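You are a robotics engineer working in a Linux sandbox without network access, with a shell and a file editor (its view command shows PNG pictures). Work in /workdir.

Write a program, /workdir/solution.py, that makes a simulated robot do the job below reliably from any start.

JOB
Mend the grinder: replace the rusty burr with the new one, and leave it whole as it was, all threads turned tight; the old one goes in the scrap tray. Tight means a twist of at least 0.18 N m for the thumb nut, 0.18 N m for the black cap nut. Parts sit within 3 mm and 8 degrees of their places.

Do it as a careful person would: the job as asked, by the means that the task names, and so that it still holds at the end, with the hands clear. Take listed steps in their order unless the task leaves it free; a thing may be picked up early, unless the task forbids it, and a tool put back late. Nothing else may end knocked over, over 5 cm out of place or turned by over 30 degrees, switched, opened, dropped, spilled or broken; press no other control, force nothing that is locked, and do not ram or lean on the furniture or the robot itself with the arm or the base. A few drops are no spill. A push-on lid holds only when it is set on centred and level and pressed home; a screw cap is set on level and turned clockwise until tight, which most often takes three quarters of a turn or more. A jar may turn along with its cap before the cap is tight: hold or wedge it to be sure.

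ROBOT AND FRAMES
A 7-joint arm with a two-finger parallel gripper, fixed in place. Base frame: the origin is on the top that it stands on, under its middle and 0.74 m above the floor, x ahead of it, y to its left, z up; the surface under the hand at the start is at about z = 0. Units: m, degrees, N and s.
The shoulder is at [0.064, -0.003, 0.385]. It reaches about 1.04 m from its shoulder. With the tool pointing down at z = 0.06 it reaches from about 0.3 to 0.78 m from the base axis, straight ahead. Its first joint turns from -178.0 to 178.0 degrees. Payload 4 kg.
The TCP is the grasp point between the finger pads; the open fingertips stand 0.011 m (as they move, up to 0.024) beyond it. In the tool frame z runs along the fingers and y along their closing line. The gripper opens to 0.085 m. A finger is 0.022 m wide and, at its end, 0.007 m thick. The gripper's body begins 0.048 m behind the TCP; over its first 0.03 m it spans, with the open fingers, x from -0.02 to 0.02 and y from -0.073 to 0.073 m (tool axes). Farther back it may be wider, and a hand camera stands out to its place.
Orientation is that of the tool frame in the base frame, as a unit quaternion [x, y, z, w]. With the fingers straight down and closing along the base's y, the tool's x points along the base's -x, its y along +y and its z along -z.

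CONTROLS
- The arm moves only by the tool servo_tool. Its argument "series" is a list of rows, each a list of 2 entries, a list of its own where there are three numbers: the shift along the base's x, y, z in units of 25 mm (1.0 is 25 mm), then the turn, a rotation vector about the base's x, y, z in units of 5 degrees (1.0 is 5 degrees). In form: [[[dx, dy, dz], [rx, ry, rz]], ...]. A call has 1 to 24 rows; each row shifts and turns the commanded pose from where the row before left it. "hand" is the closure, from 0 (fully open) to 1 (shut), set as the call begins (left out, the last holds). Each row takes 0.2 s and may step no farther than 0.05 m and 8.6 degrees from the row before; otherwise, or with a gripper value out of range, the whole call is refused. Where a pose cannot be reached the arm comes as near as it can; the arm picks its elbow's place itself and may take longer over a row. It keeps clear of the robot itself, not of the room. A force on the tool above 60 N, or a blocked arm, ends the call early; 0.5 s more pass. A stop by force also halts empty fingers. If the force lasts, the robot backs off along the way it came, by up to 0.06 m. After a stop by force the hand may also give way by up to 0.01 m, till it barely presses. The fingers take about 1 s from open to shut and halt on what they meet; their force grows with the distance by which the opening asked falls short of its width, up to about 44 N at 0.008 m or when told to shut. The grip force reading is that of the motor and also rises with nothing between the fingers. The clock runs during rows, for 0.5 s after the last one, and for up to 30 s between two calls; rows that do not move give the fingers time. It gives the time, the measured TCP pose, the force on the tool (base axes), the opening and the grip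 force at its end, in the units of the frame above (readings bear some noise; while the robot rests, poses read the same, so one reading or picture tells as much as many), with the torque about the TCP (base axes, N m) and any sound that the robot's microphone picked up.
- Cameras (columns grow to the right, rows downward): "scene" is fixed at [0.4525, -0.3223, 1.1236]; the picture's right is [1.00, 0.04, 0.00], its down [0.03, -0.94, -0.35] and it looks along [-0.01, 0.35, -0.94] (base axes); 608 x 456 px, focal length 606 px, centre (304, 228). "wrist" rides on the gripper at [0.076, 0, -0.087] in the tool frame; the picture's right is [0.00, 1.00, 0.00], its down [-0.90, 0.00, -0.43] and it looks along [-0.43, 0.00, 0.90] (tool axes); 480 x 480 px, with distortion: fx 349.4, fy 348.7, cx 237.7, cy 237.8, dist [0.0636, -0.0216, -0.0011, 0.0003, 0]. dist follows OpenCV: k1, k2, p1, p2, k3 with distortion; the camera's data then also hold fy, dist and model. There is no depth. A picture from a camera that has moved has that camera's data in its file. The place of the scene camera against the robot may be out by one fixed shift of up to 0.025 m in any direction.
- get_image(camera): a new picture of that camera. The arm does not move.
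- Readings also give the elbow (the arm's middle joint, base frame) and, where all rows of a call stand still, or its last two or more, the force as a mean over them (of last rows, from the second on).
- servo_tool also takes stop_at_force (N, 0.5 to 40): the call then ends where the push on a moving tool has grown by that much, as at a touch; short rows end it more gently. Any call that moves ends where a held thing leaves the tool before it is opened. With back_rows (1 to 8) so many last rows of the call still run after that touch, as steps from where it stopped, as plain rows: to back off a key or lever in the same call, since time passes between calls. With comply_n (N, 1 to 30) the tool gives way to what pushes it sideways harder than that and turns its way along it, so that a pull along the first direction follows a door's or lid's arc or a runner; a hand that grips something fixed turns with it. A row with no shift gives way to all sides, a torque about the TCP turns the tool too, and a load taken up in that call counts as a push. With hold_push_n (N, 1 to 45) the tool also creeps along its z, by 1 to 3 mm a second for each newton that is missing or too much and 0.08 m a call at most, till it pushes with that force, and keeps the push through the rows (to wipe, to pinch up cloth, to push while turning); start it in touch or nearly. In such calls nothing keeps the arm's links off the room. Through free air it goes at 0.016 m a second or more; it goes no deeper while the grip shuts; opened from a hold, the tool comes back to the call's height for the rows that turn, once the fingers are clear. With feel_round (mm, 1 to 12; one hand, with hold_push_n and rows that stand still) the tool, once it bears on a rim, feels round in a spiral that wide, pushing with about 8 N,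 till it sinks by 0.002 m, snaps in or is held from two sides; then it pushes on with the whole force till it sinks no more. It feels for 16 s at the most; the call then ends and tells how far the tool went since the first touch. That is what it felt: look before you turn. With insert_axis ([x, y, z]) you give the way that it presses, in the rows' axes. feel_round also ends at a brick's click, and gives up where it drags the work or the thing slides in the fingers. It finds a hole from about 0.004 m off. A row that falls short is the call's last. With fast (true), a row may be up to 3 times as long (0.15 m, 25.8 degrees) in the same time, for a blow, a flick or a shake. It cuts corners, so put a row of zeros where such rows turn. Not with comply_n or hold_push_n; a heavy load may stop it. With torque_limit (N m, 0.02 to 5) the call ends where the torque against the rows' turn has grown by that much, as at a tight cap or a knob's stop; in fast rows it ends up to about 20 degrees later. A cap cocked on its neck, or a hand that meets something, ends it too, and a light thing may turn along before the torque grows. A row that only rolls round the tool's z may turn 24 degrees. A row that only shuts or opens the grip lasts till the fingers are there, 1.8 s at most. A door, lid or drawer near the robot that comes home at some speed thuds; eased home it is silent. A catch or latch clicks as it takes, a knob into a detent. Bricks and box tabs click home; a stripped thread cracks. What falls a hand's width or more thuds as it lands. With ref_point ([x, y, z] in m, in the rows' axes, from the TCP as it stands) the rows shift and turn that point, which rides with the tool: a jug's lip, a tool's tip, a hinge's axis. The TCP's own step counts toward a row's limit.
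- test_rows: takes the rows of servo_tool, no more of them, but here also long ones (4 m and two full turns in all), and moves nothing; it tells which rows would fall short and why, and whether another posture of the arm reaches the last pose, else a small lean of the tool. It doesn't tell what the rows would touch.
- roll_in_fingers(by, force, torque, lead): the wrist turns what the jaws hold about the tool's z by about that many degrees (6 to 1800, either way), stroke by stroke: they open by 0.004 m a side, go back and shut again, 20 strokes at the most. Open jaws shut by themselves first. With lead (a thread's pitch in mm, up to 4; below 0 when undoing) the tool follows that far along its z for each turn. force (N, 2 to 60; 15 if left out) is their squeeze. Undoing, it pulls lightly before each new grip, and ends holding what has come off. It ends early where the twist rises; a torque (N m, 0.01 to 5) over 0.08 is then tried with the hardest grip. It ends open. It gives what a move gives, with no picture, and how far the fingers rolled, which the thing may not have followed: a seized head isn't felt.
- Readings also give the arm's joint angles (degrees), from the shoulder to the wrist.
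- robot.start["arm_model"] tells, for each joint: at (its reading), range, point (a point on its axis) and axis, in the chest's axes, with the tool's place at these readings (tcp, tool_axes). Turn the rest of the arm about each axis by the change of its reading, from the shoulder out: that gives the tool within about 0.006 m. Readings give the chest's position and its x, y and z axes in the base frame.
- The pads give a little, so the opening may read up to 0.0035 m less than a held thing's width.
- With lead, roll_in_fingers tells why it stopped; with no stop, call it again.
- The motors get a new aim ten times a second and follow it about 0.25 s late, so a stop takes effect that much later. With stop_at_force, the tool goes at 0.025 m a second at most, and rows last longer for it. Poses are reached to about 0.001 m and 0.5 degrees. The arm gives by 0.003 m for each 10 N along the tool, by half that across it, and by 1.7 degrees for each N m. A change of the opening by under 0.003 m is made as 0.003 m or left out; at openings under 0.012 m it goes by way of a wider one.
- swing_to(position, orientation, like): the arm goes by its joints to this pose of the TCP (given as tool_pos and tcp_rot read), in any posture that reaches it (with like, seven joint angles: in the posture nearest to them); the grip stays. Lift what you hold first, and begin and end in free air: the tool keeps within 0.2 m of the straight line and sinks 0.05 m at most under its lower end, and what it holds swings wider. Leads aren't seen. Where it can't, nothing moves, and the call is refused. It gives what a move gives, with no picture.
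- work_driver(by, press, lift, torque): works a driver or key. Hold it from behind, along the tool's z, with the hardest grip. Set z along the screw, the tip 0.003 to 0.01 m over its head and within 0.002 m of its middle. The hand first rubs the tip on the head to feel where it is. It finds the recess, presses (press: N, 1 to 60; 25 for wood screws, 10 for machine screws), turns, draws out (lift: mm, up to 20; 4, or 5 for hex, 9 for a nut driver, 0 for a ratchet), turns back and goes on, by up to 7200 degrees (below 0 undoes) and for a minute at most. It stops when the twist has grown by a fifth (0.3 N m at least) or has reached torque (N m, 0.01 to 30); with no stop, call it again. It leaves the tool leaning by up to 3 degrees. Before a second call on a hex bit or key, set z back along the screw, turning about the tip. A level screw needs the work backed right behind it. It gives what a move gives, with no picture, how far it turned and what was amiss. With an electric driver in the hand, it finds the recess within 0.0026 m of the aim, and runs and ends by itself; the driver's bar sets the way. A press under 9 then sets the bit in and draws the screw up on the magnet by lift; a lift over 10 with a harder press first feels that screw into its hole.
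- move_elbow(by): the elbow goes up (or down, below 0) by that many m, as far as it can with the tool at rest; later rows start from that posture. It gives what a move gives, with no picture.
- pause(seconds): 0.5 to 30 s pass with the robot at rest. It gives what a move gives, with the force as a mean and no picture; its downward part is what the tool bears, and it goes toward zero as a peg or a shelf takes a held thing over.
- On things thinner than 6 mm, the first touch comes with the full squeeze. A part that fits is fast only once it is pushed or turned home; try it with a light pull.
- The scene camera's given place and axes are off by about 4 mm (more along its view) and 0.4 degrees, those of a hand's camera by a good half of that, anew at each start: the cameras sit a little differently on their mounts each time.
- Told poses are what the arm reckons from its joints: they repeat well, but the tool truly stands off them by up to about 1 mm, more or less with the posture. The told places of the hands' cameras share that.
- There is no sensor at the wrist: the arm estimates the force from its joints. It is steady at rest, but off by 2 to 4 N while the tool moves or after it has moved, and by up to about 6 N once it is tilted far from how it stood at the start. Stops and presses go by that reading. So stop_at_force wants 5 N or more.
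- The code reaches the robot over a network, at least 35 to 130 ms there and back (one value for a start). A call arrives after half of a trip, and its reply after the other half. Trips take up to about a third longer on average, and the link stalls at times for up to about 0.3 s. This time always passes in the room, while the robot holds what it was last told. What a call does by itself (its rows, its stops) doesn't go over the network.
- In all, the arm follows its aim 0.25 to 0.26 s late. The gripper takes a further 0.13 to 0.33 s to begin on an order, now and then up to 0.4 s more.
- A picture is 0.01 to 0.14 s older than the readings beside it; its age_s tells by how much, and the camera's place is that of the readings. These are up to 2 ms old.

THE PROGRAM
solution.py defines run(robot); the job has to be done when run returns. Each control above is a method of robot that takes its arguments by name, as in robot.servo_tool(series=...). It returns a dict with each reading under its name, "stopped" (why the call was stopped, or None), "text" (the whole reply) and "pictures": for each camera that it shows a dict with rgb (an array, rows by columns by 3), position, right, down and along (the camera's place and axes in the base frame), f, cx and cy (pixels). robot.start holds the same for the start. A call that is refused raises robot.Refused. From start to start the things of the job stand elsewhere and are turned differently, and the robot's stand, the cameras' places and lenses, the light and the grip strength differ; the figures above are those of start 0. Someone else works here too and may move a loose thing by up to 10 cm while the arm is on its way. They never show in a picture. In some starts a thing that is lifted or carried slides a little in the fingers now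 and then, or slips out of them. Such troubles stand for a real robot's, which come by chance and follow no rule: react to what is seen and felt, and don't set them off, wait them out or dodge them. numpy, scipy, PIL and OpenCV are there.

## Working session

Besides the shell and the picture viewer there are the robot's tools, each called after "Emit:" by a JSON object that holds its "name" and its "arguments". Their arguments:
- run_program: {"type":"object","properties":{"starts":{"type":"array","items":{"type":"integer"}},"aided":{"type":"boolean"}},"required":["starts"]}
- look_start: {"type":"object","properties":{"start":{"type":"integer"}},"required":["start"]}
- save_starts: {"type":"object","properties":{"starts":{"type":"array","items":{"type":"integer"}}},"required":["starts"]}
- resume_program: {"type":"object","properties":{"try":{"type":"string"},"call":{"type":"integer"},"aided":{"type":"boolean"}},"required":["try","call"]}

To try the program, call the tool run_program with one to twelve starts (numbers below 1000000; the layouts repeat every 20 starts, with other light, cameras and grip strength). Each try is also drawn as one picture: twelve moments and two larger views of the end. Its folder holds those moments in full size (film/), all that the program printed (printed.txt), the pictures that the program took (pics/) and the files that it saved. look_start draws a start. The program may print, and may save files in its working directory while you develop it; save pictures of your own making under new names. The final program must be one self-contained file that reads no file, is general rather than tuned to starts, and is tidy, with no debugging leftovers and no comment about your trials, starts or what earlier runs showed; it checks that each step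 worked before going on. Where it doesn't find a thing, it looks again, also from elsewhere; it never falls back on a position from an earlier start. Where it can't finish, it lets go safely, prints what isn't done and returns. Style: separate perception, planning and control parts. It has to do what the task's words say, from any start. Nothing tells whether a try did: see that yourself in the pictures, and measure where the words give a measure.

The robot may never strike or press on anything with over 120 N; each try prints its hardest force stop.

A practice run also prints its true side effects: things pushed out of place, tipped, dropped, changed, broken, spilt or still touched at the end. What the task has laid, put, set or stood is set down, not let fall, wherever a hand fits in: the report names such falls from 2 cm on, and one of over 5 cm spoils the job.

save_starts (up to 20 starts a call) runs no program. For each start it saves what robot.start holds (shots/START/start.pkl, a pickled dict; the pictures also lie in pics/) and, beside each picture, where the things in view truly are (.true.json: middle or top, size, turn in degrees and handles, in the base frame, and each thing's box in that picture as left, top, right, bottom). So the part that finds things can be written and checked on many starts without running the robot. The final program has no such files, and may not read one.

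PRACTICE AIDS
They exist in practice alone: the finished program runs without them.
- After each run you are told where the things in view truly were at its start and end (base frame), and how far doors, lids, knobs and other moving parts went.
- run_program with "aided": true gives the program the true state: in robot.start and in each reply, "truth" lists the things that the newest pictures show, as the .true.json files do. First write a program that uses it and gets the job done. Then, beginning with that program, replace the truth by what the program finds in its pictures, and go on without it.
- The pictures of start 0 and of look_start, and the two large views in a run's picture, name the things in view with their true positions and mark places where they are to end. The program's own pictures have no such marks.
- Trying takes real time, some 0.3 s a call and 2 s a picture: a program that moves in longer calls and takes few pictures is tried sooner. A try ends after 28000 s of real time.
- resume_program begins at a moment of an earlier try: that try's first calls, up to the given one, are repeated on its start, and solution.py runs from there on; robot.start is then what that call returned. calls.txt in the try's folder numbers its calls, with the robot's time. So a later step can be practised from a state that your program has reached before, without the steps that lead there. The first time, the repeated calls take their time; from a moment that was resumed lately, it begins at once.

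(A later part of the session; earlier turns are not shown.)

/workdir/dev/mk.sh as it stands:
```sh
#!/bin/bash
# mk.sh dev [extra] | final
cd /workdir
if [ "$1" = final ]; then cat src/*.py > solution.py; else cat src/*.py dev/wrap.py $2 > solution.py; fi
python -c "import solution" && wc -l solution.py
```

```bash
cd /workdir; cat src/d_planning.py
```

```text
# ======================================================================================
# Planning
# ======================================================================================

MAP_REACH, FINE_CELL, COARSE_CELL = 0.9, 0.002, 0.006
UNSEEN_SLOPE, UNSEEN_HEIGHT = 2.5, 0.3
SHOULDER, WRIST_LENGTH, WRIST_RANGE = np.array([*ARM_AXIS, 0.385]), 0.31, (0.25, 0.725)
SWEEP = 105         # the arm works within this bearing to either side
STROKE = 300
PITCHES = (-38, -27, -15, 0, 15, 32, 43, 55)
SELF_RIGHTING = 20  # a part that is set down at this tilt drops on to its foot


def cells(points, cell):
    """Rows and columns of a map that is centred on the arm."""
    index = np.floor((points[:, :2] - ARM_AXIS + MAP_REACH) / cell).astype(int)
    return tuple(index.clip(0, round(2 * MAP_REACH / cell) - 1).T)


class Table:
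    """The places that pictures have shown to be bare table, or where a known thing has stood."""

    def __init__(self):
        steps = (np.arange(round(2 * MAP_REACH / COARSE_CELL)) + 0.5) * COARSE_CELL - MAP_REACH
        x, y = np.meshgrid(steps + ARM_AXIS[0], steps + ARM_AXIS[1], indexing='ij')
        self.points = np.dstack([x, y, np.zeros_like(x)])
        self.seen = np.zeros(x.shape, bool)

    def add_view(self, view):
        self.seen |= view.lookup(opened(view.mask('table'), 2), self.points.reshape(-1, 3)).reshape(self.seen.shape)

    def add_body(self, shape, pose):
        foot = np.zeros(self.seen.shape, bool)
        foot[cells(apply(pose, shape.bulk), COARSE_CELL)] = True
        self.seen |= ndimage.binary_fill_holes(grown(foot, 3))

    def top(self):
        return max(blobs(~opened(~self.seen, 2)), key=lambda blob: blob[1])[0]


class Terrain:
    """A height map of the known bodies. Where the table has not been seen, it rises steeply."""

    def __init__(self, table, bodies):
        self.table, top = table, table.top()
        size = (round(2 * MAP_REACH / FINE_CELL),) * 2
        heights = np.zeros(size, np.float32)
        solids = [apply(pose, solid.corners) for shape, pose in bodies for solid in shape.solids]
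        for corners in sorted(solids, key=lambda corners: corners[:, 2].max()):
            outline = cv2.convexHull(np.column_stack(cells(corners, FINE_CELL)[::-1]).astype(np.int32))
            cv2.fillConvexPoly(heights, outline, float(corners[:, 2].max()))
        self.to_edge = ndimage.distance_transform_edt(top) * COARSE_CELL
        self.to_body = ndimage.distance_transform_edt(cv2.resize(heights, top.shape) <= 0) * COARSE_CELL
        unseen = np.minimum(ndimage.distance_transform_edt(~top) * COARSE_CELL * UNSEEN_SLOPE, UNSEEN_HEIGHT)
        heights = np.maximum(heights, cv2.resize(unseen.astype(np.float32), size))
        self.heights = {margin: cv2.dilate(heights, disc(round(margin / FINE_CELL))) for margin in (0.0, 0.006, 0.014)}

    def headroom(self, points, margin):
        """How far the points stay above everything that is within `margin` of them, seen from above."""
        return float((points[:, 2] - self.heights[margin][cells(points, FINE_CELL)]).min())

    def admits(self, tool, gap, margin):
        """Whether the open hand fits there. Walls are not mapped, so a leaning wrist has to stay over the table."""
        wrist = apply(tool, [[0, 0, -WRIST_LENGTH]])
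        if not within_reach(tool) or (tilt_of(tool) < 160 and self.to_edge[cells(wrist, COARSE_CELL)][0] < 0.07):
            return False
        return self.headroom(apply(tool, hand_points(gap)), margin) > -0.002


def within_reach(tool):
    wrist = apply(tool, [0, 0, -WRIST_LENGTH])
    return (WRIST_RANGE[0] < np.linalg.norm(wrist - SHOULDER) < WRIST_RANGE[1] and radius_of(wrist) > 0.2
            and abs(bearing_of(wrist)) < SWEEP and abs(wrist_angle(tool)) < 160)


def within_sight(point):
    """Whether the hand can come near enough for a close look."""
    return 0.15 < radius_of(point) < MAP_REACH and abs(bearing_of(point)) < SWEEP + 10


def viewpoint(point, height, wrist):
    """The hand above a point, or as near to it as the arm comes."""
    farthest = math.sqrt(0.71 ** 2 - (height + WRIST_LENGTH - SHOULDER[2]) ** 2)
    bearing, radius = np.clip(bearing_of(point), -SWEEP, SWEEP), np.clip(radius_of(point), 0.3, farthest)
    return tool_pose(apply(shift(*ARM_AXIS) @ turn(z=bearing), [radius, 0, height]), bearing + wrist)


def route(terrain, start, goal, points, clearance, floor):
    """Poses from above `start` to above `goal`, round the arm's base and over what is in the way.

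    The hand travels upright and leans only at the two ends. The points, given in the tool's
    frame, keep `clearance` from all bodies and `floor` from the table.
    """
    ends = np.array([[bearing_of(tool[:3, 3]), radius_of(tool[:3, 3]), wrist_angle(tool),
                      *turn_between(turn(x=180), turn(z=-heading_of(tool)) @ tool)] for tool in (start, goal)])
    stations = [ends[0], *(ends * [1, 1, 1, 0, 0, 0] if np.abs(ends[:, 3:]).max() > 20 else []), ends[1]]
    samples = [ends[0]]
    for here, there in zip(stations, stations[1:]):
        swept, stretched, rolled, *leaning = there - here
        length = math.hypot(math.radians(swept) * ends[:, 1].max(), stretched)
        count = max(length / 0.02, (abs(swept + rolled) + np.linalg.norm(leaning)) / 8,
                    abs(goal[2, 3] - start[2, 3]) / 0.03 / (len(stations) - 1), 1)
        samples += list(np.linspace(here, there, math.ceil(count) + 1)[1:])
    poses, lowest = [], []
    for bearing, radius, wrist, *lean in samples:
        poses.append(shift(*ARM_AXIS) @ turn(z=bearing) @ shift(radius) @ turn(z=wrist) @ turn(*lean) @ turn(x=180))
        swept_points = apply(poses[-1], points)
        lowest.append(max(clearance - terrain.headroom(swept_points, 0.014), floor - swept_points[:, 2].min()))
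    rows = np.arange(len(poses))
    lowest = (np.array(lowest) - 0.03 * np.abs(rows - rows[:, None])).max(axis=1)
    direct = np.linspace(max(start[2, 3], lowest[0]), max(goal[2, 3], lowest[-1]), len(poses))
    return [shift(z=height) @ pose for height, pose in zip(np.maximum(lowest, direct), poses)]


@dataclass
class Grasp:
    tool: np.ndarray
    handle: tuple       # the point of the thing that the fingers centre
    gap: float
    regrasps: int       # how often it has yet to be set down till it is held along its axis, as for fitting it
    next_pitch: float   # of the hand when it sets the thing down again
    cost: float


def square_grasps(thing, grinder):
    """Grasps along the axis. The hopper and the crank should go back the way round that they were."""
    kind = thing.kind
    for heading in kind.headings:
        tool = tool_pose([0, 0, kind.grip], heading)
        same_way = kind.symmetry < 180 or within_reach(grinder @ thing.seat @ tool)
        if same_way or kind.symmetry == 180:
            cost = 0.5 * (not same_way) + 0.5 * (kind is CRANK and heading > 0)
            yield Grasp(thing.pose @ tool, (0, 0, 0), kind.width + kind.slack, 0, 0, cost)


def slanted_grasps(thing):
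    """Grasps with the fingertips from which a pitch of the hand stands the thing up, or helps towards that."""
    kind, axis = thing.kind, thing.pose[:3, 2]
    foot = apply(thing.pose, kind.shape.corners)[:, 2].min()
    if abs(axis[2]) > 0.9:
        ways = [(heading, kind.handle, kind.width, True) for heading in range(0, 360, 15)]
    else:
        towards = math.degrees(math.atan2(axis[1], axis[0]))
        middle, length = (*kind.handle[:2], kind.shape.centre[2]), 2 * kind.shape.centre[2]
        ways = [(towards + side, kind.handle, kind.width, True) for side in (0, 180)]
        ways += [(towards + side, middle, length, False) for side in (-90, 90)]
    for heading, handle, width, across_axis in ways:
        lean = math.degrees(math.atan2(axis @ turn(z=heading)[:3, 0], axis[2]))
        stands = 2 if abs(axis[2] + 1) < 0.3 else 1
        outcomes = [(0, stands + 1)]
        if across_axis:
            outcomes.append((math.copysign(np.clip(abs(lean) - SELF_RIGHTING, 0, 70), lean), stands))
        for pitch in PITCHES:
            tool = tool_pose(apply(thing.pose, handle), heading, pitch) @ shift(z=-0.018)
            tool = shift(z=max(0.0, foot + 0.002 - apply(tool, fingers(width).corners)[:, 2].min())) @ tool
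            for change, regrasps in outcomes:
                if PITCHES[0] - 1 <= pitch + change <= PITCHES[-1] + 1:
                    steepest = max(abs(pitch), abs(pitch + change))
                    yield Grasp(tool, handle, width + 0.016, regrasps, pitch + change, regrasps + steepest / 200)


def grasps(thing, grinder, terrain, heading):
    """The grasps that leave the open hand clear, the best first. `heading` is the hand's present one."""
    found = list(square_grasps(thing, grinder)) if tilt_of(thing.pose) < 40 else []
    if thing.kind.handle:
        found += slanted_grasps(thing)
    found = [grasp for grasp in found if terrain.admits(grasp.tool, grasp.gap, 0.0)]
    for grasp in found:
        grasp.cost += 0.4 * (not terrain.admits(grasp.tool, grasp.gap, 0.006))
        grasp.cost += (abs(wrist_angle(grasp.tool)) + abs(wrap(heading_of(grasp.tool) - heading))) / 1500
    return sorted(found, key=lambda grasp: grasp.cost)


def pushes_upright(thing, terrain):
    """For a thing on its side: the way to push it back on to its foot, and poses of the shut hand to start from."""
    corners = apply(thing.pose, thing.kind.shape.corners)
    way = -unit(thing.pose[:3, 2] * [1, 1, 0])
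    start, heading = corners[corners[:, 2].argmax()] + 0.012 * UP - 0.028 * way, math.degrees(math.atan2(*way[1::-1]))
    tools = [tool_pose(start, heading + side) for side in (0, 180, 90, -90)]
    return 0.065 * way, [tool for tool in tools if terrain.admits(tool, 0.0, 0.0)]


def standing_at(shape, held, orientation, place, level):
    """The hand's pose with that orientation in which the thing held rests over a place."""
    thing = orientation @ held
    thing = shift(*(place[:2] - apply(thing, shape.centre)[:2])) @ thing
    return resting(shape, thing, level) @ inverse(held)


def free_places(terrain, scene, near):
    """Points of the bare table, the best first: close by, in easy reach and away from the edges."""
    places = terrain.table.points[::3, ::3].reshape(-1, 3)
    to_edge, to_body = (room[cells(places, COARSE_CELL)] for room in (terrain.to_edge, terrain.to_body))
    radius = radius_of(places)
    cost = (np.linalg.norm(places[:, :2] - near[:2], axis=1) + 3 * np.maximum(0, 0.11 - to_edge)
            + 2 * np.maximum(0, np.abs(radius - 0.5) - 0.12)
            + 0.15 * ~scene.lookup(opened(scene.mask('table'), 10), places))
    usable = (np.minimum(to_edge, to_body) > 0.03) & (np.abs(radius - 0.5) < 0.2)
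    return places[usable][np.argsort(cost[usable])]


def parking_poses(thing, held, grasp, places, grinder, terrain):
    """Poses of the hand for setting a thing down so that it can be taken again, and by a better grasp if need be."""
    shape, orientation = thing.kind.shape, tool_pose([0, 0, 0], 0, grasp.next_pitch)

    def improves(pose):
        after = grasps(replace(thing, pose=thing.kind.settled(pose)), grinder, terrain, 0)
        return after and after[0].regrasps < grasp.regrasps

    for room, improve in ((0.035, grasp.regrasps > 0), (0.015, False)):
        for place in places[:600:6] if improve else places:
            for wrist in sorted(range(-120, 121, 30 if improve else 15), key=abs):
                tool = standing_at(shape, held, turn(z=bearing_of(place) + wrist) @ orientation, place, 0.0)
                outline = cells(apply(tool @ held, shape.bulk), COARSE_CELL)
                if min(terrain.to_edge[outline].min(), terrain.to_body[outline].min()) < room:
                    continue
                if terrain.admits(tool, grasp.gap, 0.014) and (not improve or improves(tool @ held)):
                    yield tool
                    break


def tray_poses(shape, held, gap, tray, terrain):
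    """Poses of the hand for setting a thing down in the tray; it leans only where it has to."""
    options = itertools.product((0, 10, -10, 20, -20, 30, 45), np.linspace(-0.03, 0.03, 5),
                                np.linspace(-0.016, 0.016, 3), (0, -45, 45))
    for lean, x, y, wrist in sorted(options, key=lambda option: abs(option[0]) / 200 + math.hypot(*option[1:3])):
        place = apply(tray, [x, y, 0])
        orientation = turn(z=bearing_of(place)) @ turn(y=-lean) @ tool_pose([0, 0, 0], wrist)
        tool = standing_at(shape, held, orientation, place, TRAY_FLOOR)
        if within_reach(shift(z=0.05) @ tool) and terrain.admits(tool, gap, 0.0):
            yield tool


def seated_poses(part, grinder, held):
    """Poses of the hand with the part in its seat, the best first. A nut starts with the wrist wound back."""
    wanted = STROKE / 2 - 10 if part.threaded else 0
    tools = [grinder @ part.seat @ turn(z=yaw) @ inverse(held) for yaw in np.arange(0, 360, part.kind.symmetry or 10)]
    if part.kind.symmetry < 180:
        tools.sort(key=lambda tool: abs(wrist_angle(tool) - wanted))
    return list(filter(within_reach, tools))
```

```bash
cd /workdir; head -c 29000 src/e_control.py
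```

```text
# ======================================================================================
# Control
# ======================================================================================

MOST_TRIES, MOST_STROKES = 8, 20
PULL = 0.003        # a nut that follows a pull this long is not on its thread
TIGHT = 0.3         # N m
SEAT_PLAY = 0.007   # a part that catches on its post stands higher over its seat than this


class Trouble(Exception):
    """A step went wrong and may be tried again."""


class Stuck(Exception):
    """The job cannot be finished."""


class Arm:
    """Motions of the hand. `aim` is the commanded pose, in the frame that the hand's camera reports."""

    def __init__(self, robot):
        self.robot, self.reading = robot, robot.start
        self.offset = np.zeros(3)
        self.aim = self.measured()
        self.loaded = False

    @property
    def gap(self):
        return self.reading['finger_gap']

    @property
    def height(self):
        return self.measured()[2, 3]

    @property
    def flipped(self):
        """Whether a steep lean has left the wrist bent the other way."""
        twist, bend = self.reading['joint angles'][4:6]
        return abs(twist) > 100 or bend < -20

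    def measured(self):
        rotation = Rotation.from_quat(self.reading['tcp_rot']).as_rotvec(degrees=True)
        return shift(*(self.reading['tool_pos'] + self.offset)) @ turn(*rotation)

    def settle_on(self, tool):
        """Take over the pose that came with a picture; it is steadier than the readings."""
        self.offset += 0.3 * (tool[:3, 3] - self.measured()[:3, 3])
        self.aim = tool

    def _rows(self, poses):
        return [[((end - start)[:3, 3] / 0.025).round(5).tolist(), (turn_between(start, end) / 5).round(5).tolist()]
                for start, end in zip([self.aim] + poses, poses)]

    def follow(self, poses, gap=None, **options):
        """Go through the poses, one a row. False if something stopped the arm early."""
        if gap is not None:
            options['hand'] = float(np.clip(1 - gap / FULL_GAP, 0, 1))
            self.loaded = self.loaded and gap == 0
        for first in range(0, len(poses), 24):
            batch = poses[first:first + 24]
            self.reading = self.robot.servo_tool(series=self._rows(batch), **options)
            stopped = bool(self.reading['stopped']) or 'out of reach' in self.reading['text']
            self.aim = self.measured() if stopped or 'hold_push_n' in options else batch[-1]
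            if self.loaded and (self.gap < 0.006 or 'left the tool' in str(self.reading['stopped'])):
                self.loaded = False
                raise Trouble('it slipped out of the fingers')
            if stopped:
                return False
        return True

    def move(self, goal, step=0.02, force=None):
        """Go straight to a pose; with `force`, only as far as a touch. False if it stopped early."""
        start = self.aim
        way, turning = (goal - start)[:3, 3], turn_between(start, goal)
        count = math.ceil(max(np.linalg.norm(way) / step, np.linalg.norm(turning) / 6, 1))

        def along(share):
            return placed_at(turn(*share * turning) @ start, start[:3, 3] + share * way)

        poses = [along(share) for share in np.linspace(0, 1, count + 1)[1:]]
        if self.follow(poses + [goal], **({'stop_at_force': force} if force else {})):
            return True
        if "row's line" in str(self.reading['stopped']):
            self.aim = along((self.aim - start)[:3, 3] @ way / max(way @ way, 1e-9))
        return False

    def rise(self, by, **options):
        return self.move(shift(z=by) @ self.aim, **options)

    def grip(self):
        self.follow([self.aim], gap=0)

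    def open(self, gap):
        self.follow([self.aim], gap=gap)

    @staticmethod
    def rolling(start, angle):
        """Poses that roll the hand about its own axis, anticlockwise as seen from above."""
        return [start @ turn(z=-part) for part in np.linspace(0, angle, math.ceil(abs(angle) / 23) + 1)[1:]]

    def reaches(self, poses):
        picked = poses[:-1:len(poses) // 22 + 1] + poses[-1:]
        return 'fall short' not in self.robot.test_rows(series=self._rows(picked))['text']

    def swing_to(self, tool):
        """Go there in the plain posture, with the elbow up."""
        like = [bearing_of(tool[:3, 3]), 20, 0, 90, 0, 70, wrist_angle(tool)]
        try:
            self.reading = self.robot.swing_to(position=tool[:3, 3].tolist(), like=like,
                                               orientation=Rotation.from_matrix(tool[:3, :3]).as_quat().tolist())
        except self.robot.Refused:
            return False
        self.aim = self.measured()
        return True


class Workshop:
    """What is known of the place, and the moves and looks that keep it up to date."""

    def __init__(self, robot):
        self.robot, self.arm = robot, Arm(robot)
        self.parts = grinder_parts()
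        self.new_burr, self.tray = Thing('new burr', NEW_BURR, shift(z=BOARD_TOP)), Thing('scrap tray', TRAY)
        self.grinder = None
        self.table = Table()
        self.wrist_tint = self.scene_tint = None
        self.wrist_error, self.scene_error = np.eye(4), np.eye(4)
        self.failed_leans = []
        self.load = self.held = self.grasp = None       # the thing in the hand, its pose there and how it was taken

    def bodies(self, without=None):
        return [(GRINDER, self.grinder)] + [(thing.kind.shape, thing.pose)
                                            for thing in self.parts + [self.new_burr, self.tray]
                                            if thing is not without and thing.pose is not None]

    def terrain(self, without=None):
        return Terrain(self.table, self.bodies(without))

    def finder(self, thing):
        return Finder(thing.kind, self.grinder, self.bodies(thing))

    def look(self):
        view = View(self.robot.get_image(camera='wrist')['pictures']['wrist'], self.wrist_tint, self.arm.gap)
        self.arm.settle_on(view.tool)
        view.move_camera(view.pose @ self.wrist_error)
        return view

    def overlook(self):
        view = View(self.robot.get_image(camera='scene')['pictures']['scene'], self.scene_tint)
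        view.move_camera(self.scene_error @ view.pose)
        self.table.add_view(view)
        return view

    def look_from(self, point, height, wrist):
        self.travel(viewpoint(point, height, wrist), descend=False)
        view = self.look()
        if self.load:
            view.add_to_hand(self.load.kind.shape, self.held)
        self.table.add_view(view)
        return view

    def route_to(self, goal, gap, terrain):
        points = np.vstack([hand_points(self.arm.gap), hand_points(gap or self.arm.gap)])
        if self.load:
            points = np.vstack([points, apply(self.held, self.load.kind.shape.bulk)])
        return route(terrain, self.arm.aim, goal, points, clearance=0.015 if self.load else 0.025, floor=0.04)

    def first_reached(self, tools, what):
        """The first of these poses that the arm can get to."""
        terrain = self.terrain()
        for number, tool in enumerate(itertools.islice(tools, 30)):
            failed = any(np.linalg.norm(tool - other) < 0.2 for other in self.failed_leans)
            if not failed and self.arm.reaches(self.route_to(tool, None, terrain) + [tool]):
                return number, tool
        raise Trouble(f'no way to {what}')

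    def travel(self, goal, gap=None, descend=True):
        """Go to a pose over everything that is in the way; without `descend`, stay clear above it."""
        arm = self.arm
        if arm.flipped and tilt_of(arm.aim) > 170:
            self._unwind()
        poses = self.route_to(goal, gap, self.terrain())
        if poses[0][2, 3] > arm.aim[2, 3] + 0.001 and not arm.move(poses[0], force=20 if self.load else None):
            raise Trouble('the hand was held back as it rose')
        if not arm.follow(poses + poses[-1:], gap):
            self.failed_leans += [goal] if tilt_of(goal) < 160 else []
            passed = np.argmin([np.linalg.norm(pose - arm.aim) for pose in poses])
            arm.move(poses[max(0, passed - 4)])
            raise Trouble('the arm stopped on its way')
        if descend and poses[-1][2, 3] > goal[2, 3] + 0.001 and not arm.move(goal, force=10):
            raise Trouble('the hand met something on its way down')

    def _unwind(self):
        """Swing back to the plain posture, high above everything."""
        arm = self.arm
        arm.rise(max(0.0, 0.33 - arm.height), force=20)
        arm.swing_to(viewpoint(arm.aim[:3, 3], 0.38, 0))

    # Finding things

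    def survey(self):
        """Measure the grinder and the errors of both cameras, map the table and find the loose things."""
        scenes, rough = self._spot_grinder()
        views = [self.look()]
        ring = apply(rough, circle(0.17, 0.0, sides=100))
        views[0].balance_on(ring[views[0].lookup(~views[0].hand_mask, ring)])
        self.wrist_tint = views[0].tint
        close = spot_grinder(views[0])
        rough = rough if close is None else close
        for wrist in (-120, 0, 120):
            self.arm.move(viewpoint(rough[:3, 3], 0.24, (wrist + wrist_angle(self.arm.aim)) / 2), step=0.04)
            self.arm.move(viewpoint(rough[:3, 3], 0.24, wrist), step=0.04)
            views.append(self.look())
        match, self.wrist_error = measure_grinder(views, rough, self.parts)
        if match.score < 0.35:
            raise Trouble('the pictures do not show a whole grinder')
        self.grinder = match.pose
        for part in self.parts:
            part.pose = self.grinder @ part.seat
        self.table.add_body(GRINDER, self.grinder)
        for view in views:
            view.move_camera(view.pose @ self.wrist_error)
            self.table.add_view(view)
        for scene in scenes:
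            scene.balance_on(ring)
            self.scene_tint, seen = scene.tint, spot_grinder(scene)
            if seen is not None:
                self.scene_error = shift(*(self.grinder - seen)[:3, 3])
        for scene in scenes:
            scene.move_camera(self.scene_error @ scene.pose)
            self.table.add_view(scene)
        views = [self.overlook()] + scenes
        for thing in (self.tray, self.new_burr):
            self.find(thing, views)

    def _spot_grinder(self):
        """Find the grinder roughly, with the arm moved about if need be, and go high above it."""
        arm, scenes = self.arm, []
        for bearing in (None, 0, 45, -45, 90, -90):
            arm.move(placed_at(arm.aim, [*arm.aim[:2, 3], 0.42]), step=0.04)
            if bearing is not None:
                arm.swing_to(viewpoint(apply(shift(*ARM_AXIS) @ turn(z=bearing), [0.5, 0, 0]), 0.42, 0))
            scenes.append(View(self.robot.get_image(camera='scene')['pictures']['scene']))
            rough = spot_grinder(scenes[-1])
            if rough is None:
                rough = spot_grinder(self.look())
            if rough is not None and any(arm.swing_to(viewpoint(rough[:3, 3], z, 0)) for z in (0.42, 0.38, 0.34)):
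                arm.move(viewpoint(rough[:3, 3], 0.32, 0), step=0.04)
                return scenes, rough
        raise Stuck('the grinder was not found')

    def find(self, thing, views=()):
        """Search for a thing: in these pictures, round the hand, then all over the table."""
        thing.pose, tried = None, []
        for views in itertools.chain([views], self._search_views()):
            finder = self.finder(thing)
            candidates = sorted((match for view in views for match in finder.candidates(view)),
                                key=lambda match: -match.score)
            fresh = 0
            for match in candidates:
                place = apply(match.pose, thing.kind.shape.centre)
                if match.score < 0.12 or fresh == 2 or not within_sight(place):
                    continue
                if all(np.linalg.norm(place - other) > 0.02 for other in tried):
                    tried.append(place)
                    fresh += 1
                    if self._inspect(thing, match.pose):
                        return
        raise Stuck(f'the {thing.name} was not found')

    def _search_views(self):
        start = self.arm.aim[:3, 3].copy()
        yield [self.look_from(start, 0.25, float(np.clip(wrist_angle(self.arm.aim), -120, 120)))]
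        yield [self.look_from(start, 0.3, wrist) for wrist in (-120, 0, 120)] + [self.overlook()]
        places = self.table.points[::30, ::30][self.table.top()[::30, ::30]]
        for place in sorted(filter(within_sight, places), key=lambda place: np.linalg.norm(place - start)):
            yield [self.look_from(place, 0.3, 0)]

    def _inspect(self, thing, guess):
        """Look closely from two sides, and note the thing's pose if it is there."""
        shape = thing.kind.shape
        place = apply(guess, shape.centre)
        height = apply(guess, shape.corners)[:, 2].max() + 0.06 + 0.6 * np.ptp(shape.corners, axis=0).max()
        side = math.copysign(55, wrist_angle(self.arm.aim))
        views = [self.look_from(place, height, wrist) for wrist in (side, -side)]
        match = self.finder(thing).identify(views, guess)
        if match.score >= thing.kind.sure:
            self.note(thing, match.pose)
        return thing.pose is not None

    def confirm(self, thing, view):
        """Check in one close picture that a thing is about where it should be, and note just where."""
        finder = self.finder(thing)
        if self.on_post(thing):
            match = finder.follow([view], thing.pose, ON_POST, placed_at(view.tool, thing.pose[:3, 3]))
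        else:
            match = finder.track([view], thing.pose)
        thing.pose = None
        if match.score < 0.75 * thing.kind.sure:
            raise Trouble('it is not where it was expected')
        self.note(thing, match.pose)

    def note(self, thing, pose):
        """Record a pose, less the small tilts and heights that only come from the fit."""
        thing.pose = pose = thing.kind.plainest(pose)
        if tilt_of(pose) < 4:
            pose = tilted(pose, thing.kind.shape.centre, 0)
        if self.on_post(thing):
            seat = self.grinder @ thing.seat
            if self.seated(thing) and (tilt_of(pose) < 4 or thing.kind is not CRANK):
                pose = placed_at(tilted(pose, [0, 0, 0], 0), seat[:3, 3])
            pose = placed_at(pose, [*seat[:2, 3], pose[2, 3]])
        elif abs(apply(pose, thing.kind.shape.corners)[:, 2].min()) < 0.003:
            pose = resting(thing.kind.shape, pose, 0.0)
            self.table.add_body(thing.kind.shape, pose)
        thing.pose = pose

    def _from_seat(self, thing):
        return inverse(self.grinder @ thing.seat) @ thing.pose

    def on_post(self, thing):
        if thing.seat is None or thing.pose is None:
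            return False
        off = self._from_seat(thing)
        return np.linalg.norm(off[:2, 3]) < 0.005 and tilt_of(off) < 25 and off[2, 3] > -0.006

    def seated(self, thing):
        """Whether it sits in its place. The crank droops on the spindle till the cap nut clamps it."""
        if not self.on_post(thing):
            return False
        off, droops = self._from_seat(thing), thing.kind is CRANK
        turned = abs(wrap(yaw_of(off), thing.kind.symmetry)) if thing.kind.symmetry else 0
        return off[2, 3] < (0.004 if thing.threaded else SEAT_PLAY) and tilt_of(off) < (18 if droops else 8) and turned < 9

    def on_grinder(self, thing):
        points = apply(inverse(self.grinder) @ thing.pose, thing.kind.shape.bulk)
        return bool(((np.abs(points[:, :2]) < BOARD_HALF).all(axis=1) & (points[:, 2] > BOARD_TOP - 0.005)).any())

    def in_tray(self, thing):
        centre = apply(inverse(self.tray.pose) @ thing.pose, thing.kind.shape.centre)
        return bool((np.abs(centre) < [0.055, 0.04, 0.032]).all())

    # Taking and setting down

    def pick(self, thing):
        """Take the thing from wherever it is; one that is on its thread is unscrewed."""
        if self.load is thing:
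            return
        arm = self.arm
        if thing.pose is None:
            self.find(thing)
        if tilt_of(thing.pose) > 40 and not thing.kind.handle:
            self._push_upright(thing)
        grasp = self._choose_grasp(thing)
        self.travel(grasp.tool @ shift(z=-0.05), grasp.gap)
        self.confirm(thing, self.look())
        grasp = self._choose_grasp(thing)
        approach = grasp.tool @ shift(z=-0.04)
        if np.linalg.norm(turn_between(arm.aim, approach)) > 20 or abs(grasp.gap - arm.gap) > 0.004:
            self.travel(approach, grasp.gap)
        planned = thing.pose
        try:
            if not (arm.move(approach) and arm.move(grasp.tool, force=8)):
                raise Trouble('the fingers met something before they were round it')
            view = self.look()
            self.confirm(thing, view)
            if np.linalg.norm((thing.pose - planned)[:2, 3]) > 0.004:
                raise Trouble('it has moved')
            arm.grip()
            if arm.gap < 0.008:
                raise Trouble('the fingers closed on nothing')
        except Trouble:
            thing.pose = None
            arm.open(grasp.gap)
            arm.move(approach, force=15)
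            raise
        held = inverse(view.tool) @ thing.pose
        self.held, thing.tight = shift(y=-apply(held, grasp.handle)[1]) @ held, False
        if thing.threaded and self.on_post(thing):
            self._unscrew(thing, grasp.gap)
        self.load, self.grasp, thing.pose, arm.loaded = thing, grasp, None, True

    def _push_upright(self, thing):
        """The hopper on its side is too wide for the fingers; a push at its rim tips it back on to its plate."""
        way, tools = pushes_upright(thing, self.terrain(thing))
        self.travel(self.first_reached(tools, 'push it upright')[1], gap=0)
        self.arm.move(shift(*way) @ self.arm.aim, step=0.005, force=12)
        self.arm.rise(0.06)
        self.arm.open(0.045)
        self.find(thing)

    def _choose_grasp(self, thing):
        options = grasps(thing, self.grinder, self.terrain(thing), heading_of(self.arm.aim))
        return options[self.first_reached((grasp.tool for grasp in options), 'take it')[0]]

    def check_hold(self):
        """Look at the thing in the fingers and note its pose there. Returns how far it has slid."""
        view, shape = self.look(), self.load.kind.shape
        pads = view.tool @ shift(z=0.015)
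        match = self.finder(self.load).follow([view], view.tool @ self.held, IN_FINGERS, pads)
        if match.score < self.load.kind.sure:
            return math.inf
        before, self.held = self.held, inverse(view.tool) @ match.pose
        return np.linalg.norm(apply(self.held, shape.corners) - apply(before, shape.corners), axis=1).mean()

    def park(self):
        """Set what is held down on a free place of the table, upright if the grasp allows."""
        scene, terrain = self.overlook(), self.terrain()
        places = free_places(terrain, scene, self.arm.aim[:3, 3])
        tools = parking_poses(self.load, self.held, self.grasp, places, self.grinder, terrain)
        self.set_down(self.first_reached(tools, 'a free place')[1], 0.0)

    def set_down(self, tool, level):
        arm, thing = self.arm, self.load
        self.travel(shift(z=0.04) @ tool, descend=False)
        self.check_hold()
        pose = tool @ self.held
        if not self.grasp.regrasps and not level:
            pose = tilted(pose, thing.kind.shape.centre, 0)
        tool = resting(thing.kind.shape, pose, level) @ inverse(self.held)
        arm.move(placed_at(tool, [*tool[:2, 3], arm.aim[2, 3]]))
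        if arm.move(shift(z=0.008) @ tool, force=8) and arm.rise(-0.022, step=0.001, force=6):
            raise Trouble('it touched nothing when it was lowered')
        self.let_go(resting(thing.kind.shape, arm.aim @ self.held, level))

    def let_go(self, pose):
        """Open the fingers, draw back and see that the thing stays in that pose, or how it has settled."""
        arm, thing = self.arm, self.load
        self.load, thing.pose = None, pose
        arm.open(self.grasp.gap)
        arm.move(arm.aim @ shift(z=-0.05), step=0.01)
        if self.grasp.regrasps:
            self.find(thing)
        else:
            self.confirm(thing, self.look())

    # Threads and posts

    def _unscrew(self, nut, gap):
        """Turn anticlockwise, stroke by stroke, till the nut follows a light pull."""
        arm, upright = self.arm, self.arm.aim
        rise = STROKE / 360 * THREAD_PITCH
        for stroke in range(MOST_STROKES):
            start = shift(z=stroke * rise) @ upright @ turn(z=wrist_angle(upright) + STROKE / 2)
            self._wind_to(start, gap)
            low = arm.height
            poses = [start] + arm.rolling(start, STROKE)
            if not arm.follow(poses + [shift(z=rise + PULL) @ poses[-1]] * 3, gap=0) or arm.gap < 0.008:
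                break
            if arm.height - low > rise + PULL / 2:
                if arm.rise(0.008, step=0.002, force=8):
                    return
        nut.pose = None
        arm.open(gap)
        arm.rise(0.04)
        raise Trouble('it does not come off its thread')

    def _wind_to(self, start, gap):
        """With open fingers, go to the pose at which the next stroke starts."""
        arm = self.arm
        level = start @ turn(z=wrist_angle(start) - wrist_angle(arm.aim))
        arm.follow([arm.aim, level] + arm.rolling(level, wrist_angle(start) - wrist_angle(level)), gap)

    def line_up(self, part):
        """Hold the part just above its post. Returns the hand's pose with the part in its seat."""
        arm = self.arm
        post = STUD_TOP if part.kind is THUMB_NUT else SPINDLE_TOP
        above = shift(z=post + 0.005 - part.seat[2, 3])
        _, hover = self.first_reached((above @ tool for tool in seated_poses(part, self.grinder, self.held)), 'its seat')
        self.travel(hover, descend=False)
        slid = self.check_hold()
        crooked = tilt_of(tool_pose([0, 0, 0], 0) @ self.held)
        if slid > 0.003 or crooked > 8:
            self.park()
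            raise Trouble('it has slid in the fingers')
        foot = apply(above @ self.grinder @ part.seat, [0, 0, 0])
        for _ in range(3):
            tool = min(seated_poses(part, self.grinder, self.held),
                       key=lambda tool: abs(wrap(heading_of(tool) - heading_of(arm.aim))))
            if crooked < 4 or part.threaded:
                tool = tool_pose([0, 0, 0], heading_of(tool))
            hover = shift(*(foot - apply(tool @ self.held, [0, 0, 0]))) @ tool
            if np.linalg.norm((hover - arm.aim)[:3, 3] * [1, 1, 0.2]) < 0.0005:
                break
            arm.move(hover, step=0.005, force=8)
            self.look()
        return inverse(above) @ placed_at(arm.aim, [*arm.aim[:2, 3], hover[2, 3]])

    def slide_on(self, part, seated):
        """Lower the part down its post; where it catches, feel for the way on."""
        arm, above = self.arm, self.arm.aim
        for attempt in range(5):
            arm.move(placed_at(arm.aim, [*arm.aim[:2, 3], seated[2, 3] - SEAT_PLAY]), step=0.002, force=6)
            if arm.height < seated[2, 3] + SEAT_PLAY:
                return
            if attempt % 2 and part.kind.symmetry:
                poses = [arm.aim @ turn(z=angle) for angle in (0, 2, 4, 6, 4, 2, 0, -2, -4, -6, -4, -2, 0)]
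                arm.follow(poses, hold_push_n=6)
            else:
                arm.follow([arm.aim] * 2, hold_push_n=8, feel_round=3)
        arm.move(placed_at(arm.aim, [*arm.aim[:2, 3], above[2, 3]]), force=20)
        raise Trouble('it does not go down to its seat')

    def screw_on(self, nut, seated):
        """Start the nut on its thread and turn it clockwise till it is tight.

        The torque reading is noisy, so the nut has to refuse three strokes in a row.
        """
        arm, gap = self.arm, self.grasp.gap
        self._start_thread(seated)
        upright = placed_at(tool_pose([0, 0, 0], heading_of(arm.aim)),
                            [*apply(self.grinder, nut.seat[:3, 3])[:2], arm.aim[2, 3]])
        start = upright @ turn(z=wrist_angle(upright) - STROKE / 2)
        self.load, nut.pose = None, self.grinder @ nut.seat
        refusals = 0
        for _ in range(MOST_STROKES):
            self._wind_to(start, gap)
            stopped = not arm.follow([start] + arm.rolling(start, -STROKE), gap=0, torque_limit=TIGHT)
            if arm.gap < 0.008:
                nut.pose = None
                raise Trouble('it has fallen off its thread')
            turned = (wrist_angle(start) - wrist_angle(arm.aim) + 20) % 360 - 20
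            refusals = refusals + 1 if stopped and turned < 45 else 0
            nut.tight = refusals == 3
            if nut.tight:
                break
            start = shift(z=-min(turned / 360 * THREAD_PITCH, max(0.0, start[2, 3] - seated[2, 3]))) @ start
        self.load = nut

    def _start_thread(self, seated):
        """Press the nut on its post and turn it, till it holds against a light pull."""
        arm, above = self.arm, self.arm.aim
        for attempt in range(5):
            arm.move(placed_at(arm.aim, [*arm.aim[:2, 3], seated[2, 3]]), step=0.001, force=6)
            if attempt > 1:
                arm.follow([arm.aim] * 2, hold_push_n=8, feel_round=3)
            pressed = shift(z=-0.002) @ arm.aim
            arm.follow([pressed] + arm.rolling(pressed, STROKE / 2 - wrist_angle(pressed)))
            arm.follow(arm.rolling(arm.aim, -STROKE), torque_limit=TIGHT)
            low = placed_at(arm.aim, [*arm.aim[:2, 3], arm.height])
            arm.follow([shift(z=PULL) @ low] * 3)
            if arm.height - low[2, 3] < PULL / 2:
                arm.move(low)
                return
        arm.move(placed_at(arm.aim, [*arm.aim[:2, 3], above[2, 3]]), force=20)
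        raise Trouble('it does not take the thread')

    def recover(self):
        """After trouble: if the load is gone, open the hand and let the thing come to rest."""
        if not (self.load and self.arm.gap > 0.006 and self.arm.loaded):
            self.load = None
            self.arm.open(max(self.arm.gap, 0.045))
            self.robot.pause(seconds=2)
        if self.arm.flipped:
            self._unwind()


class Repair:
    """The job: take the grinder apart, change the burr and put it together again."""

    def __init__(self, robot):
        self.shop = shop = Workshop(robot)
        *outer, rusty = shop.parts
        self.steps = ([('find the grinder, the tray and the new burr', shop.survey)]
                      + [(f'take off the {part.name}', partial(self.take_off, part)) for part in outer]
                      + [('put the rusty burr in the scrap tray', partial(self.scrap, rusty))]
                      + [(f'fit the {part.name}', partial(self.fit, part)) for part in [shop.new_burr] + outer[::-1]]
                      + [('check the grinder and draw the hand clear', partial(self.check, outer))])

    def run(self):
        for number, (name, step) in enumerate(self.steps):
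            try:
                self._persist(name, step)
            except (Stuck, self.shop.robot.Refused) as reason:
                print(f'Stopped: {reason}. Not done: ' + '; '.join(name for name, _ in self.steps[number:]) + '.')
                self._withdraw()
                return
        print('Done: the burr is changed, the threads are tight and the old burr is in the tray.')

    def _persist(self, name, step):
        for _ in range(MOST_TRIES):
            try:
                return step()
            except Trouble as trouble:
                print(f'Trouble while trying to {name}: {trouble}.')
                self.shop.recover()
        raise Stuck(f'could not {name}')

    def _withdraw(self):
        shop, arm = self.shop, self.shop.arm
        with contextlib.suppress(Trouble, shop.robot.Refused):
            if shop.load:
                shop.park()
        with contextlib.suppress(Trouble, shop.robot.Refused):
            if arm.loaded:
                arm.rise(-arm.height, step=0.004, force=6)
            arm.open(max(arm.gap, 0.045))
            arm.rise(max(0.0, 0.33 - arm.height), force=20)

    def take_off(self, part):
        shop = self.shop
        if shop.load is not part and part.pose is None:
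            shop.find(part)
        if shop.load is part or shop.on_grinder(part):
            shop.pick(part)
            shop.park()

    def scrap(self, burr):
        shop, tray = self.shop, self.shop.tray
        if shop.load is not burr and burr.pose is None:
            shop.find(burr)
        if shop.load is burr or not shop.in_tray(burr):
            shop.pick(burr)
            self._see_tray()
            tools = tray_poses(burr.kind.shape, shop.held, shop.grasp.gap, tray.pose, shop.terrain())
       
```

```bash
cd /workdir; tail -c +29001 src/e_control.py
```

```text
     shop.set_down(shop.first_reached(tools, 'the tray')[1], TRAY_FLOOR)
        self._see_tray()
        if not shop.in_tray(burr):
            raise Trouble('it is not in the tray')

    def _see_tray(self):
        shop, tray = self.shop, self.shop.tray
        if tray.pose is not None:
            view = shop.look_from(tray.pose[:3, 3], 0.16, 0)
            with contextlib.suppress(Trouble):
                return shop.confirm(tray, view)
        shop.find(tray)

    def fit(self, part):
        shop = self.shop
        if shop.load is not part and part.pose is None:
            shop.find(part)
        if shop.seated(part) and (part.tight or not part.threaded):
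            return
        shop.pick(part)
        for _ in range(4):
            if shop.grasp.regrasps:
                shop.park()
                shop.pick(part)
        if shop.grasp.regrasps:
            raise Trouble('it could not be stood upright')
        seated = shop.line_up(part)
        (shop.screw_on if part.threaded else shop.slide_on)(part, seated)
        shop.let_go(shop.grinder @ part.seat)
        if not shop.seated(part):
            raise Trouble('it is not in its seat')

    def check(self, parts):
        shop = self.shop
        views = [shop.look_from(shop.grinder[:3, 3], 0.24, wrist) for wrist in (-120, 0, 120)]
        shop.travel(viewpoint(shop.grinder[:3, 3], 0.33, 0), gap=FULL_GAP)
        for part in parts:
            seat = shop.grinder @ part.seat
            match = shop.finder(part).refine(views, part.pose, ON_POST, seat)
            shop.note(part, match.pose)
            if match.score < part.kind.sure / 2 or not shop.seated(part) or (part.threaded and not part.tight):
                raise Stuck(f'the {part.name} is not tight in its seat')


def run(robot):
    Repair(robot).run()
```

```bash
cd /workdir; cat dev/wrap.py; dev/mk.sh dev
```

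```text
# ---- development wrapper ----
import pickle as _pickle, traceback as _tb, time as _time, builtins as _bi, functools as _ft, copy as _copy
_LOG = None
_DEPTH = [0]
_STATE = dict(n=0, t=0.0, truth=[], shop=None)
def _log(*a):
    if _LOG:
        _LOG.write(f"{_STATE['n']:4d} {_STATE['t']:6.1f} " + '  ' * _DEPTH[0] + ' '.join(str(x) for x in a) + '\n'); _LOG.flush()
def print(*a):
    _log('PRINT', *a); _bi.print(*a)
def _r(v, k=1, s=1e3): return str(np.round(np.asarray(v, float) * s, k).tolist()).replace(' ', '')
_NAMES = {NEW_BURR: 'new burr', RUSTY_BURR: 'rusty burr', HOPPER: 'grinder hopper', THUMB_NUT: 'thumb nut', COLLAR: 'black collar',
          CRANK: 'grinder crank', CAP_NUT: 'black cap nut', TRAY: 'bmill scrap'}
def _err(kind, pose):
    if pose is None: return 'None'
    c = apply(pose, kind.shape.centre)
    out = f'at {_r(c, 0)} yaw {yaw_of(pose):.0f} tilt {tilt_of(pose):.1f}'
    T = [t for t in _STATE['truth'] if t['name'] == _NAMES[kind]]
    if T:
        pos = lambda t: np.array(t['centre']) if 'centre' in t else np.array(t['top']) + [0, 0, 0.011]
        t = min(T, key=lambda t: np.linalg.norm(pos(t) - c))
        dy = wrap(yaw_of(pose) - t['yaw'] + (90 if kind in (CRANK, HOPPER) else 0), kind.symmetry) if kind.symmetry else 0
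        out += f" ERR {_r(c - pos(t))} dyaw {dy:.1f} truetilt {t.get('tilt')}"
    return out
class _Proxy:
    def __init__(s, robot):
        s._r = robot; s.Refused = robot.Refused; s.start = robot.start; s.rec = [('start', {}, s._pack(robot.start))]
    @staticmethod
    def _pack(r):
        r = dict(r)
        r['pictures'] = {k: dict(p, rgb=cv2.imencode('.png', p['rgb'])[1]) for k, p in (r.get('pictures') or {}).items()}
        return r
    def __getattr__(s, name):
        f = getattr(s._r, name)
        def call(**k):
            _STATE['n'] += 1
            try: r = f(**k)
            except s.Refused as e:
                s.rec.append((name, k, str(e))); _log('.', name, 'REFUSED', str(e)[:300]); raise
            s.rec.append((name, k, s._pack(r)))
            _STATE['t'] = r.get('time', _STATE['t'])
            if name == 'get_image': _STATE['truth'] = r.get('truth') or []; _log('. pic', k['camera'])
            elif name == 'test_rows':
                if 'every row' not in r['text']: _log('. test', r['text'][:200].replace('\n', '|'))
            else:
                o = {a: (round(b, 2) if isinstance(b, float) else b) for a, b in k.items() if a not in ('series', 'position', 'orientation', 'like')}
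                R = np.eye(4); R[:3, :3] = Rotation.from_quat(r['tcp_rot']).as_matrix(); J = r['joint angles']
                tot = np.sum(k['series'], axis=0) if 'series' in k else np.zeros((2, 3))
                _log('.', name[:5], len(k.get('series', [])), f"d{_r(tot[0], 1, 25)} r{_r(tot[1], 0, 5)}", o or '', f"-> p{_r(r['tool_pos'])} h{heading_of(R):.0f} F{_r(r['contact_force'], 1, 1)} Tz{r['wrist_torque'][2]} g{r['finger_gap'] * 1e3:.1f} J{J[2]:.0f},{J[4]:.0f},{J[5]:.0f},{J[6]:.0f}",
                     ('STOP ' + str(r['stopped'])[:70]) if r['stopped'] else '', 'OUTOFREACH' if 'out of reach' in r['text'] else '',
                     *[l[:150] for l in r['text'].split('\n') if l.startswith(('sound', 'felt', 'feel', 'heard')) or 'microphone' in l])
            return r
        return call
def _trace(cls, name, after=None):
    f = getattr(cls, name)
    @_ft.wraps(f)
    def g(self, *a, **k):
        _log(name.upper(), *[x.name for x in a if isinstance(x, Thing)])
        _DEPTH[0] += 1
        try:
            r = f(self, *a, **k)
            if after: _log('=', after(self, r, *a))
            return r
        finally: _DEPTH[0] -= 1
    setattr(cls, name, g)
def _quiet(cls, name, after):
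    f = getattr(cls, name)
    @_ft.wraps(f)
    def g(self, *a, **k):
        outer = not _STATE.get('busy'); _STATE['busy'] = True; t0 = _time.process_time()
        try: r = f(self, *a, **k)
        finally:
            if outer: _STATE['busy'] = False
        if outer: _log('~', name, after(self, r, *a), f'({_time.process_time() - t0:.1f}s)')
        return r
    setattr(cls, name, g)
def _held(s):
    out = f'held {_r(s.held[:3, 3])} crook {tilt_of(tool_pose([0, 0, 0], 0) @ s.held):.1f}'
    return out
def _gerr(s):
    T = [t for t in _STATE['truth0'] if t['name'] == 'grinder hopper']
    out = f'grinder {_r(s.grinder[:3, 3])} yaw {yaw_of(s.grinder):.1f} camerr {_r(s.wrist_error[:3, 3])} scene {_r(s.scene_error[:3, 3])}'
    return out + (f" ERR {_r(s.grinder[:2, 3] - T[0]['centre'][:2])} {wrap(yaw_of(s.grinder) - T[0]['yaw']):.1f}" if T else '')
def _install():
    for n in ('find', '_inspect', 'park', 'set_down', 'let_go', '_unscrew', 'slide_on', 'screw_on', '_start_thread', 'recover', 'line_up', '_push_upright', '_unwind'):
        if hasattr(Workshop, n): _trace(Workshop, n)
    _trace(Workshop, 'survey', lambda s, r: _gerr(s))
    _trace(Workshop, 'pick', lambda s, r, t: _held(s) + f' regrasps {s.grasp.regrasps} next {s.grasp.next_pitch:.0f}')
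    _trace(Workshop, 'check_hold', lambda s, r: _held(s) + f' slid {r * 1e3:.1f}')
    for n in ('take_off', 'scrap', 'fit', 'check'): _trace(Repair, n)
    for n in ('identify', 'track', 'follow', 'refine'):
        _quiet(Finder, n, lambda s, r, *a: f'{_NAMES[s.kind]} {r.score:.2f} ' + _err(s.kind, r.pose))
    _quiet(Finder, 'candidates', lambda s, r, *a: _NAMES[s.kind] + ' ' + '; '.join(f'{m.score:.2f} ' + _r(m.pose[:3, 3], 0) for m in r[:4]))
    global measure_grinder
    _mg = measure_grinder
    def measure_grinder(*a):
        r = _mg(*a); _log('~ measure_grinder', round(r[0].score, 2)); return r
_real_run = run
def run(robot):
    global _LOG
    _LOG = open('log.txt', 'w'); _install()
    _STATE['truth0'] = robot.start.get('truth') or []
    p = _Proxy(robot)
    try: _real_run(p)
    except Exception:
        _log(_tb.format_exc()); _bi.print('CRASH', _tb.format_exc()[-600:])
    _log('END cpu', round(_time.process_time()))
    _pickle.dump(p.rec, open('calls.pkl', 'wb'))
1749 solution.py
```

Emit:
{"name": "run_program", "arguments": {"starts": [100,103,107,114]}}

```text
start 100: the program ran to its end; ended at 1075 s after 468 calls; force stops 0; side effects: none; picture: runs/016_start100/film.png
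truly, at the start (base frame, m): new burr middle [0.732, 0.013, 0.018], turned -91.0 degrees; grinder hopper middle [0.45, 0.16, 0.1], turned 0.0 degrees; black collar middle [0.45, 0.16, 0.137], turned 0.0 degrees; grinder crank middle [0.45, 0.204, 0.168], turned 90.0 degrees; thumb nut middle [0.365, 0.16, 0.087], turned 0.0 degrees; thumb nut middle [0.535, 0.16, 0.087], turned 0.0 degrees; black cap nut middle [0.45, 0.16, 0.167], turned 0.0 degrees; rusty burr middle [0.45, 0.16, 0.088], turned 0.0 degrees; bmill scrap top [0.8, 0.16, 0.004], turned 0.0 degrees; leaflet middle [0.151, 0.381, 0.133], turned -10.0 degrees
truly, at the end (base frame, m): new burr middle [0.45, 0.16, 0.088], turned -90.0 degrees; grinder hopper middle [0.451, 0.16, 0.1], turned 0.0 degrees; black collar middle [0.45, 0.159, 0.137], turned -135.0 degrees; grinder crank middle [0.453, 0.203, 0.168], turned 86.0 degrees; thumb nut middle [0.365, 0.16, 0.087], turned -176.0 degrees; thumb nut middle [0.535, 0.16, 0.087], turned -117.0 degrees; black cap nut middle [0.45, 0.16, 0.167], turned -164.0 degrees; rusty burr middle [0.8, 0.16, 0.022], turned 0.0 degrees; bmill scrap top [0.8, 0.16, 0.004], turned 0.0 degrees
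Trouble while trying to fit the right thumb nut: it slipped out of the fingers.
Done: the burr is changed, the threads are tight and the old burr is in the tray.

start 103: the program ran to its end; ended at 1126 s after 436 calls; force stops 0; side effects: none; picture: runs/016_start103/film.png
truly, at the start (base frame, m): new burr middle [0.511, 0.457, 0.018], turned 105.0 degrees; grinder hopper middle [0.55, 0.34, 0.1], turned -180.0 degrees; black collar middle [0.55, 0.34, 0.137], turned 180.0 degrees; grinder crank middle [0.55, 0.296, 0.168], turned -90.0 degrees; thumb nut middle [0.635, 0.34, 0.087], turned -180.0 degrees; thumb nut middle [0.465, 0.34, 0.087], turned -180.0 degrees; black cap nut middle [0.55, 0.34, 0.167], turned -180.0 degrees; rusty burr middle [0.55, 0.34, 0.088], turned -180.0 degrees; bmill scrap top [0.2, 0.34, 0.004], turned 180.0 degrees; scrap tray middle [0.2, 0.34, 0.015], turned 180.0 degrees
truly, at the end (base frame, m): new burr middle [0.551, 0.34, 0.088], turned 90.0 degrees; grinder hopper middle [0.55, 0.341, 0.1], turned -180.0 degrees; black collar middle [0.55, 0.341, 0.137], turned 154.0 degrees; grinder crank middle [0.548, 0.296, 0.168], turned -93.0 degrees; thumb nut middle [0.635, 0.34, 0.087], turned 18.0 degrees; thumb nut middle [0.465, 0.34, 0.087], turned -7.0 degrees; black cap nut middle [0.55, 0.34, 0.167], turned 13.0 degrees; rusty burr middle [0.2, 0.341, 0.022], turned -142.0 degrees; bmill scrap top [0.2, 0.34, 0.004], turned -180.0 degrees; leaflet middle [0.677, 0.103, 0.133], turned 176.0 degrees
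Stopped: the crank is not tight in its seat. Not done: check the grinder and draw the hand clear.

start 107: the program ran to its end; ended at 1080 s after 437 calls; force stops 0; side effects: none; picture: runs/016_start107/film.png
truly, at the start (base frame, m): new burr middle [0.179, 0.434, 0.018], turned 71.0 degrees; grinder hopper middle [0.5, 0.29, 0.1], turned -180.0 degrees; black collar middle [0.5, 0.29, 0.137], turned 180.0 degrees; grinder crank middle [0.5, 0.246, 0.168], turned -90.0 degrees; thumb nut middle [0.585, 0.29, 0.087], turned -180.0 degrees; thumb nut middle [0.415, 0.29, 0.087], turned -180.0 degrees; black cap nut middle [0.5, 0.29, 0.167], turned -180.0 degrees; rusty burr middle [0.5, 0.29, 0.088], turned -180.0 degrees; bmill scrap top [0.274, 0.292, 0.004], turned -111.0 degrees; scrap tray middle [0.274, 0.292, 0.015], turned -111.0 degrees
truly, at the end (base frame, m): new burr middle [0.5, 0.29, 0.088], turned 0.0 degrees; grinder hopper middle [0.5, 0.29, 0.1], turned 180.0 degrees; black collar middle [0.5, 0.291, 0.137], turned 171.0 degrees; grinder crank middle [0.498, 0.246, 0.168], turned -94.0 degrees; thumb nut middle [0.585, 0.29, 0.087], turned -3.0 degrees; thumb nut middle [0.415, 0.29, 0.087], turned 46.0 degrees; black cap nut middle [0.5, 0.29, 0.167], turned 7.0 degrees; rusty burr middle [0.275, 0.292, 0.022], turned -173.0 degrees; bmill scrap top [0.274, 0.292, 0.004], turned -111.0 degrees; leaflet middle [0.611, 0.049, 0.133], turned 175.0 degrees; scrap tray middle [0.274, 0.292, 0.015], turned -111.0 degrees
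Stopped: the crank is not tight in its seat. Not done: check the grinder and draw the hand clear.

start 114: the program ran to its end; ended at 1054 s after 447 calls; force stops 0; side effects: none; picture: runs/016_start114/film.png
truly, at the start (base frame, m): new burr middle [0.72, 0.129, 0.018], turned 4.0 degrees; grinder hopper middle [0.55, 0.06, 0.1], turned 0.0 degrees; black collar middle [0.55, 0.06, 0.137], turned 0.0 degrees; grinder crank middle [0.55, 0.104, 0.168], turned 90.0 degrees; thumb nut middle [0.465, 0.06, 0.087], turned 0.0 degrees; thumb nut middle [0.635, 0.06, 0.087], turned 0.0 degrees; black cap nut middle [0.55, 0.06, 0.167], turned 0.0 degrees; rusty burr middle [0.55, 0.06, 0.088], turned 0.0 degrees; bmill scrap top [0.716, -0.069, 0.004], turned -173.0 degrees; leaflet middle [0.29, 0.29, 0.133], turned -8.0 degrees
truly, at the end (base frame, m): new burr middle [0.55, 0.06, 0.088], turned -1.0 degrees; grinder hopper middle [0.55, 0.059, 0.1], turned 0.0 degrees; black collar middle [0.549, 0.059, 0.137], turned 6.0 degrees; grinder crank middle [0.552, 0.103, 0.168], turned 87.0 degrees; thumb nut middle [0.465, 0.06, 0.087], turned -157.0 degrees; thumb nut middle [0.635, 0.06, 0.087], turned -161.0 degrees; black cap nut middle [0.55, 0.06, 0.167], turned 171.0 degrees; rusty burr middle [0.716, -0.069, 0.022], turned -7.0 degrees; bmill scrap top [0.716, -0.069, 0.004], turned -173.0 degrees; scrap tray middle [0.716, -0.069, 0.015], turned -173.0 degrees; leaflet middle [0.29, 0.29, 0.133], turned -8.0 degrees
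Done: the burr is changed, the threads are tight and the old burr is in the tray.
```

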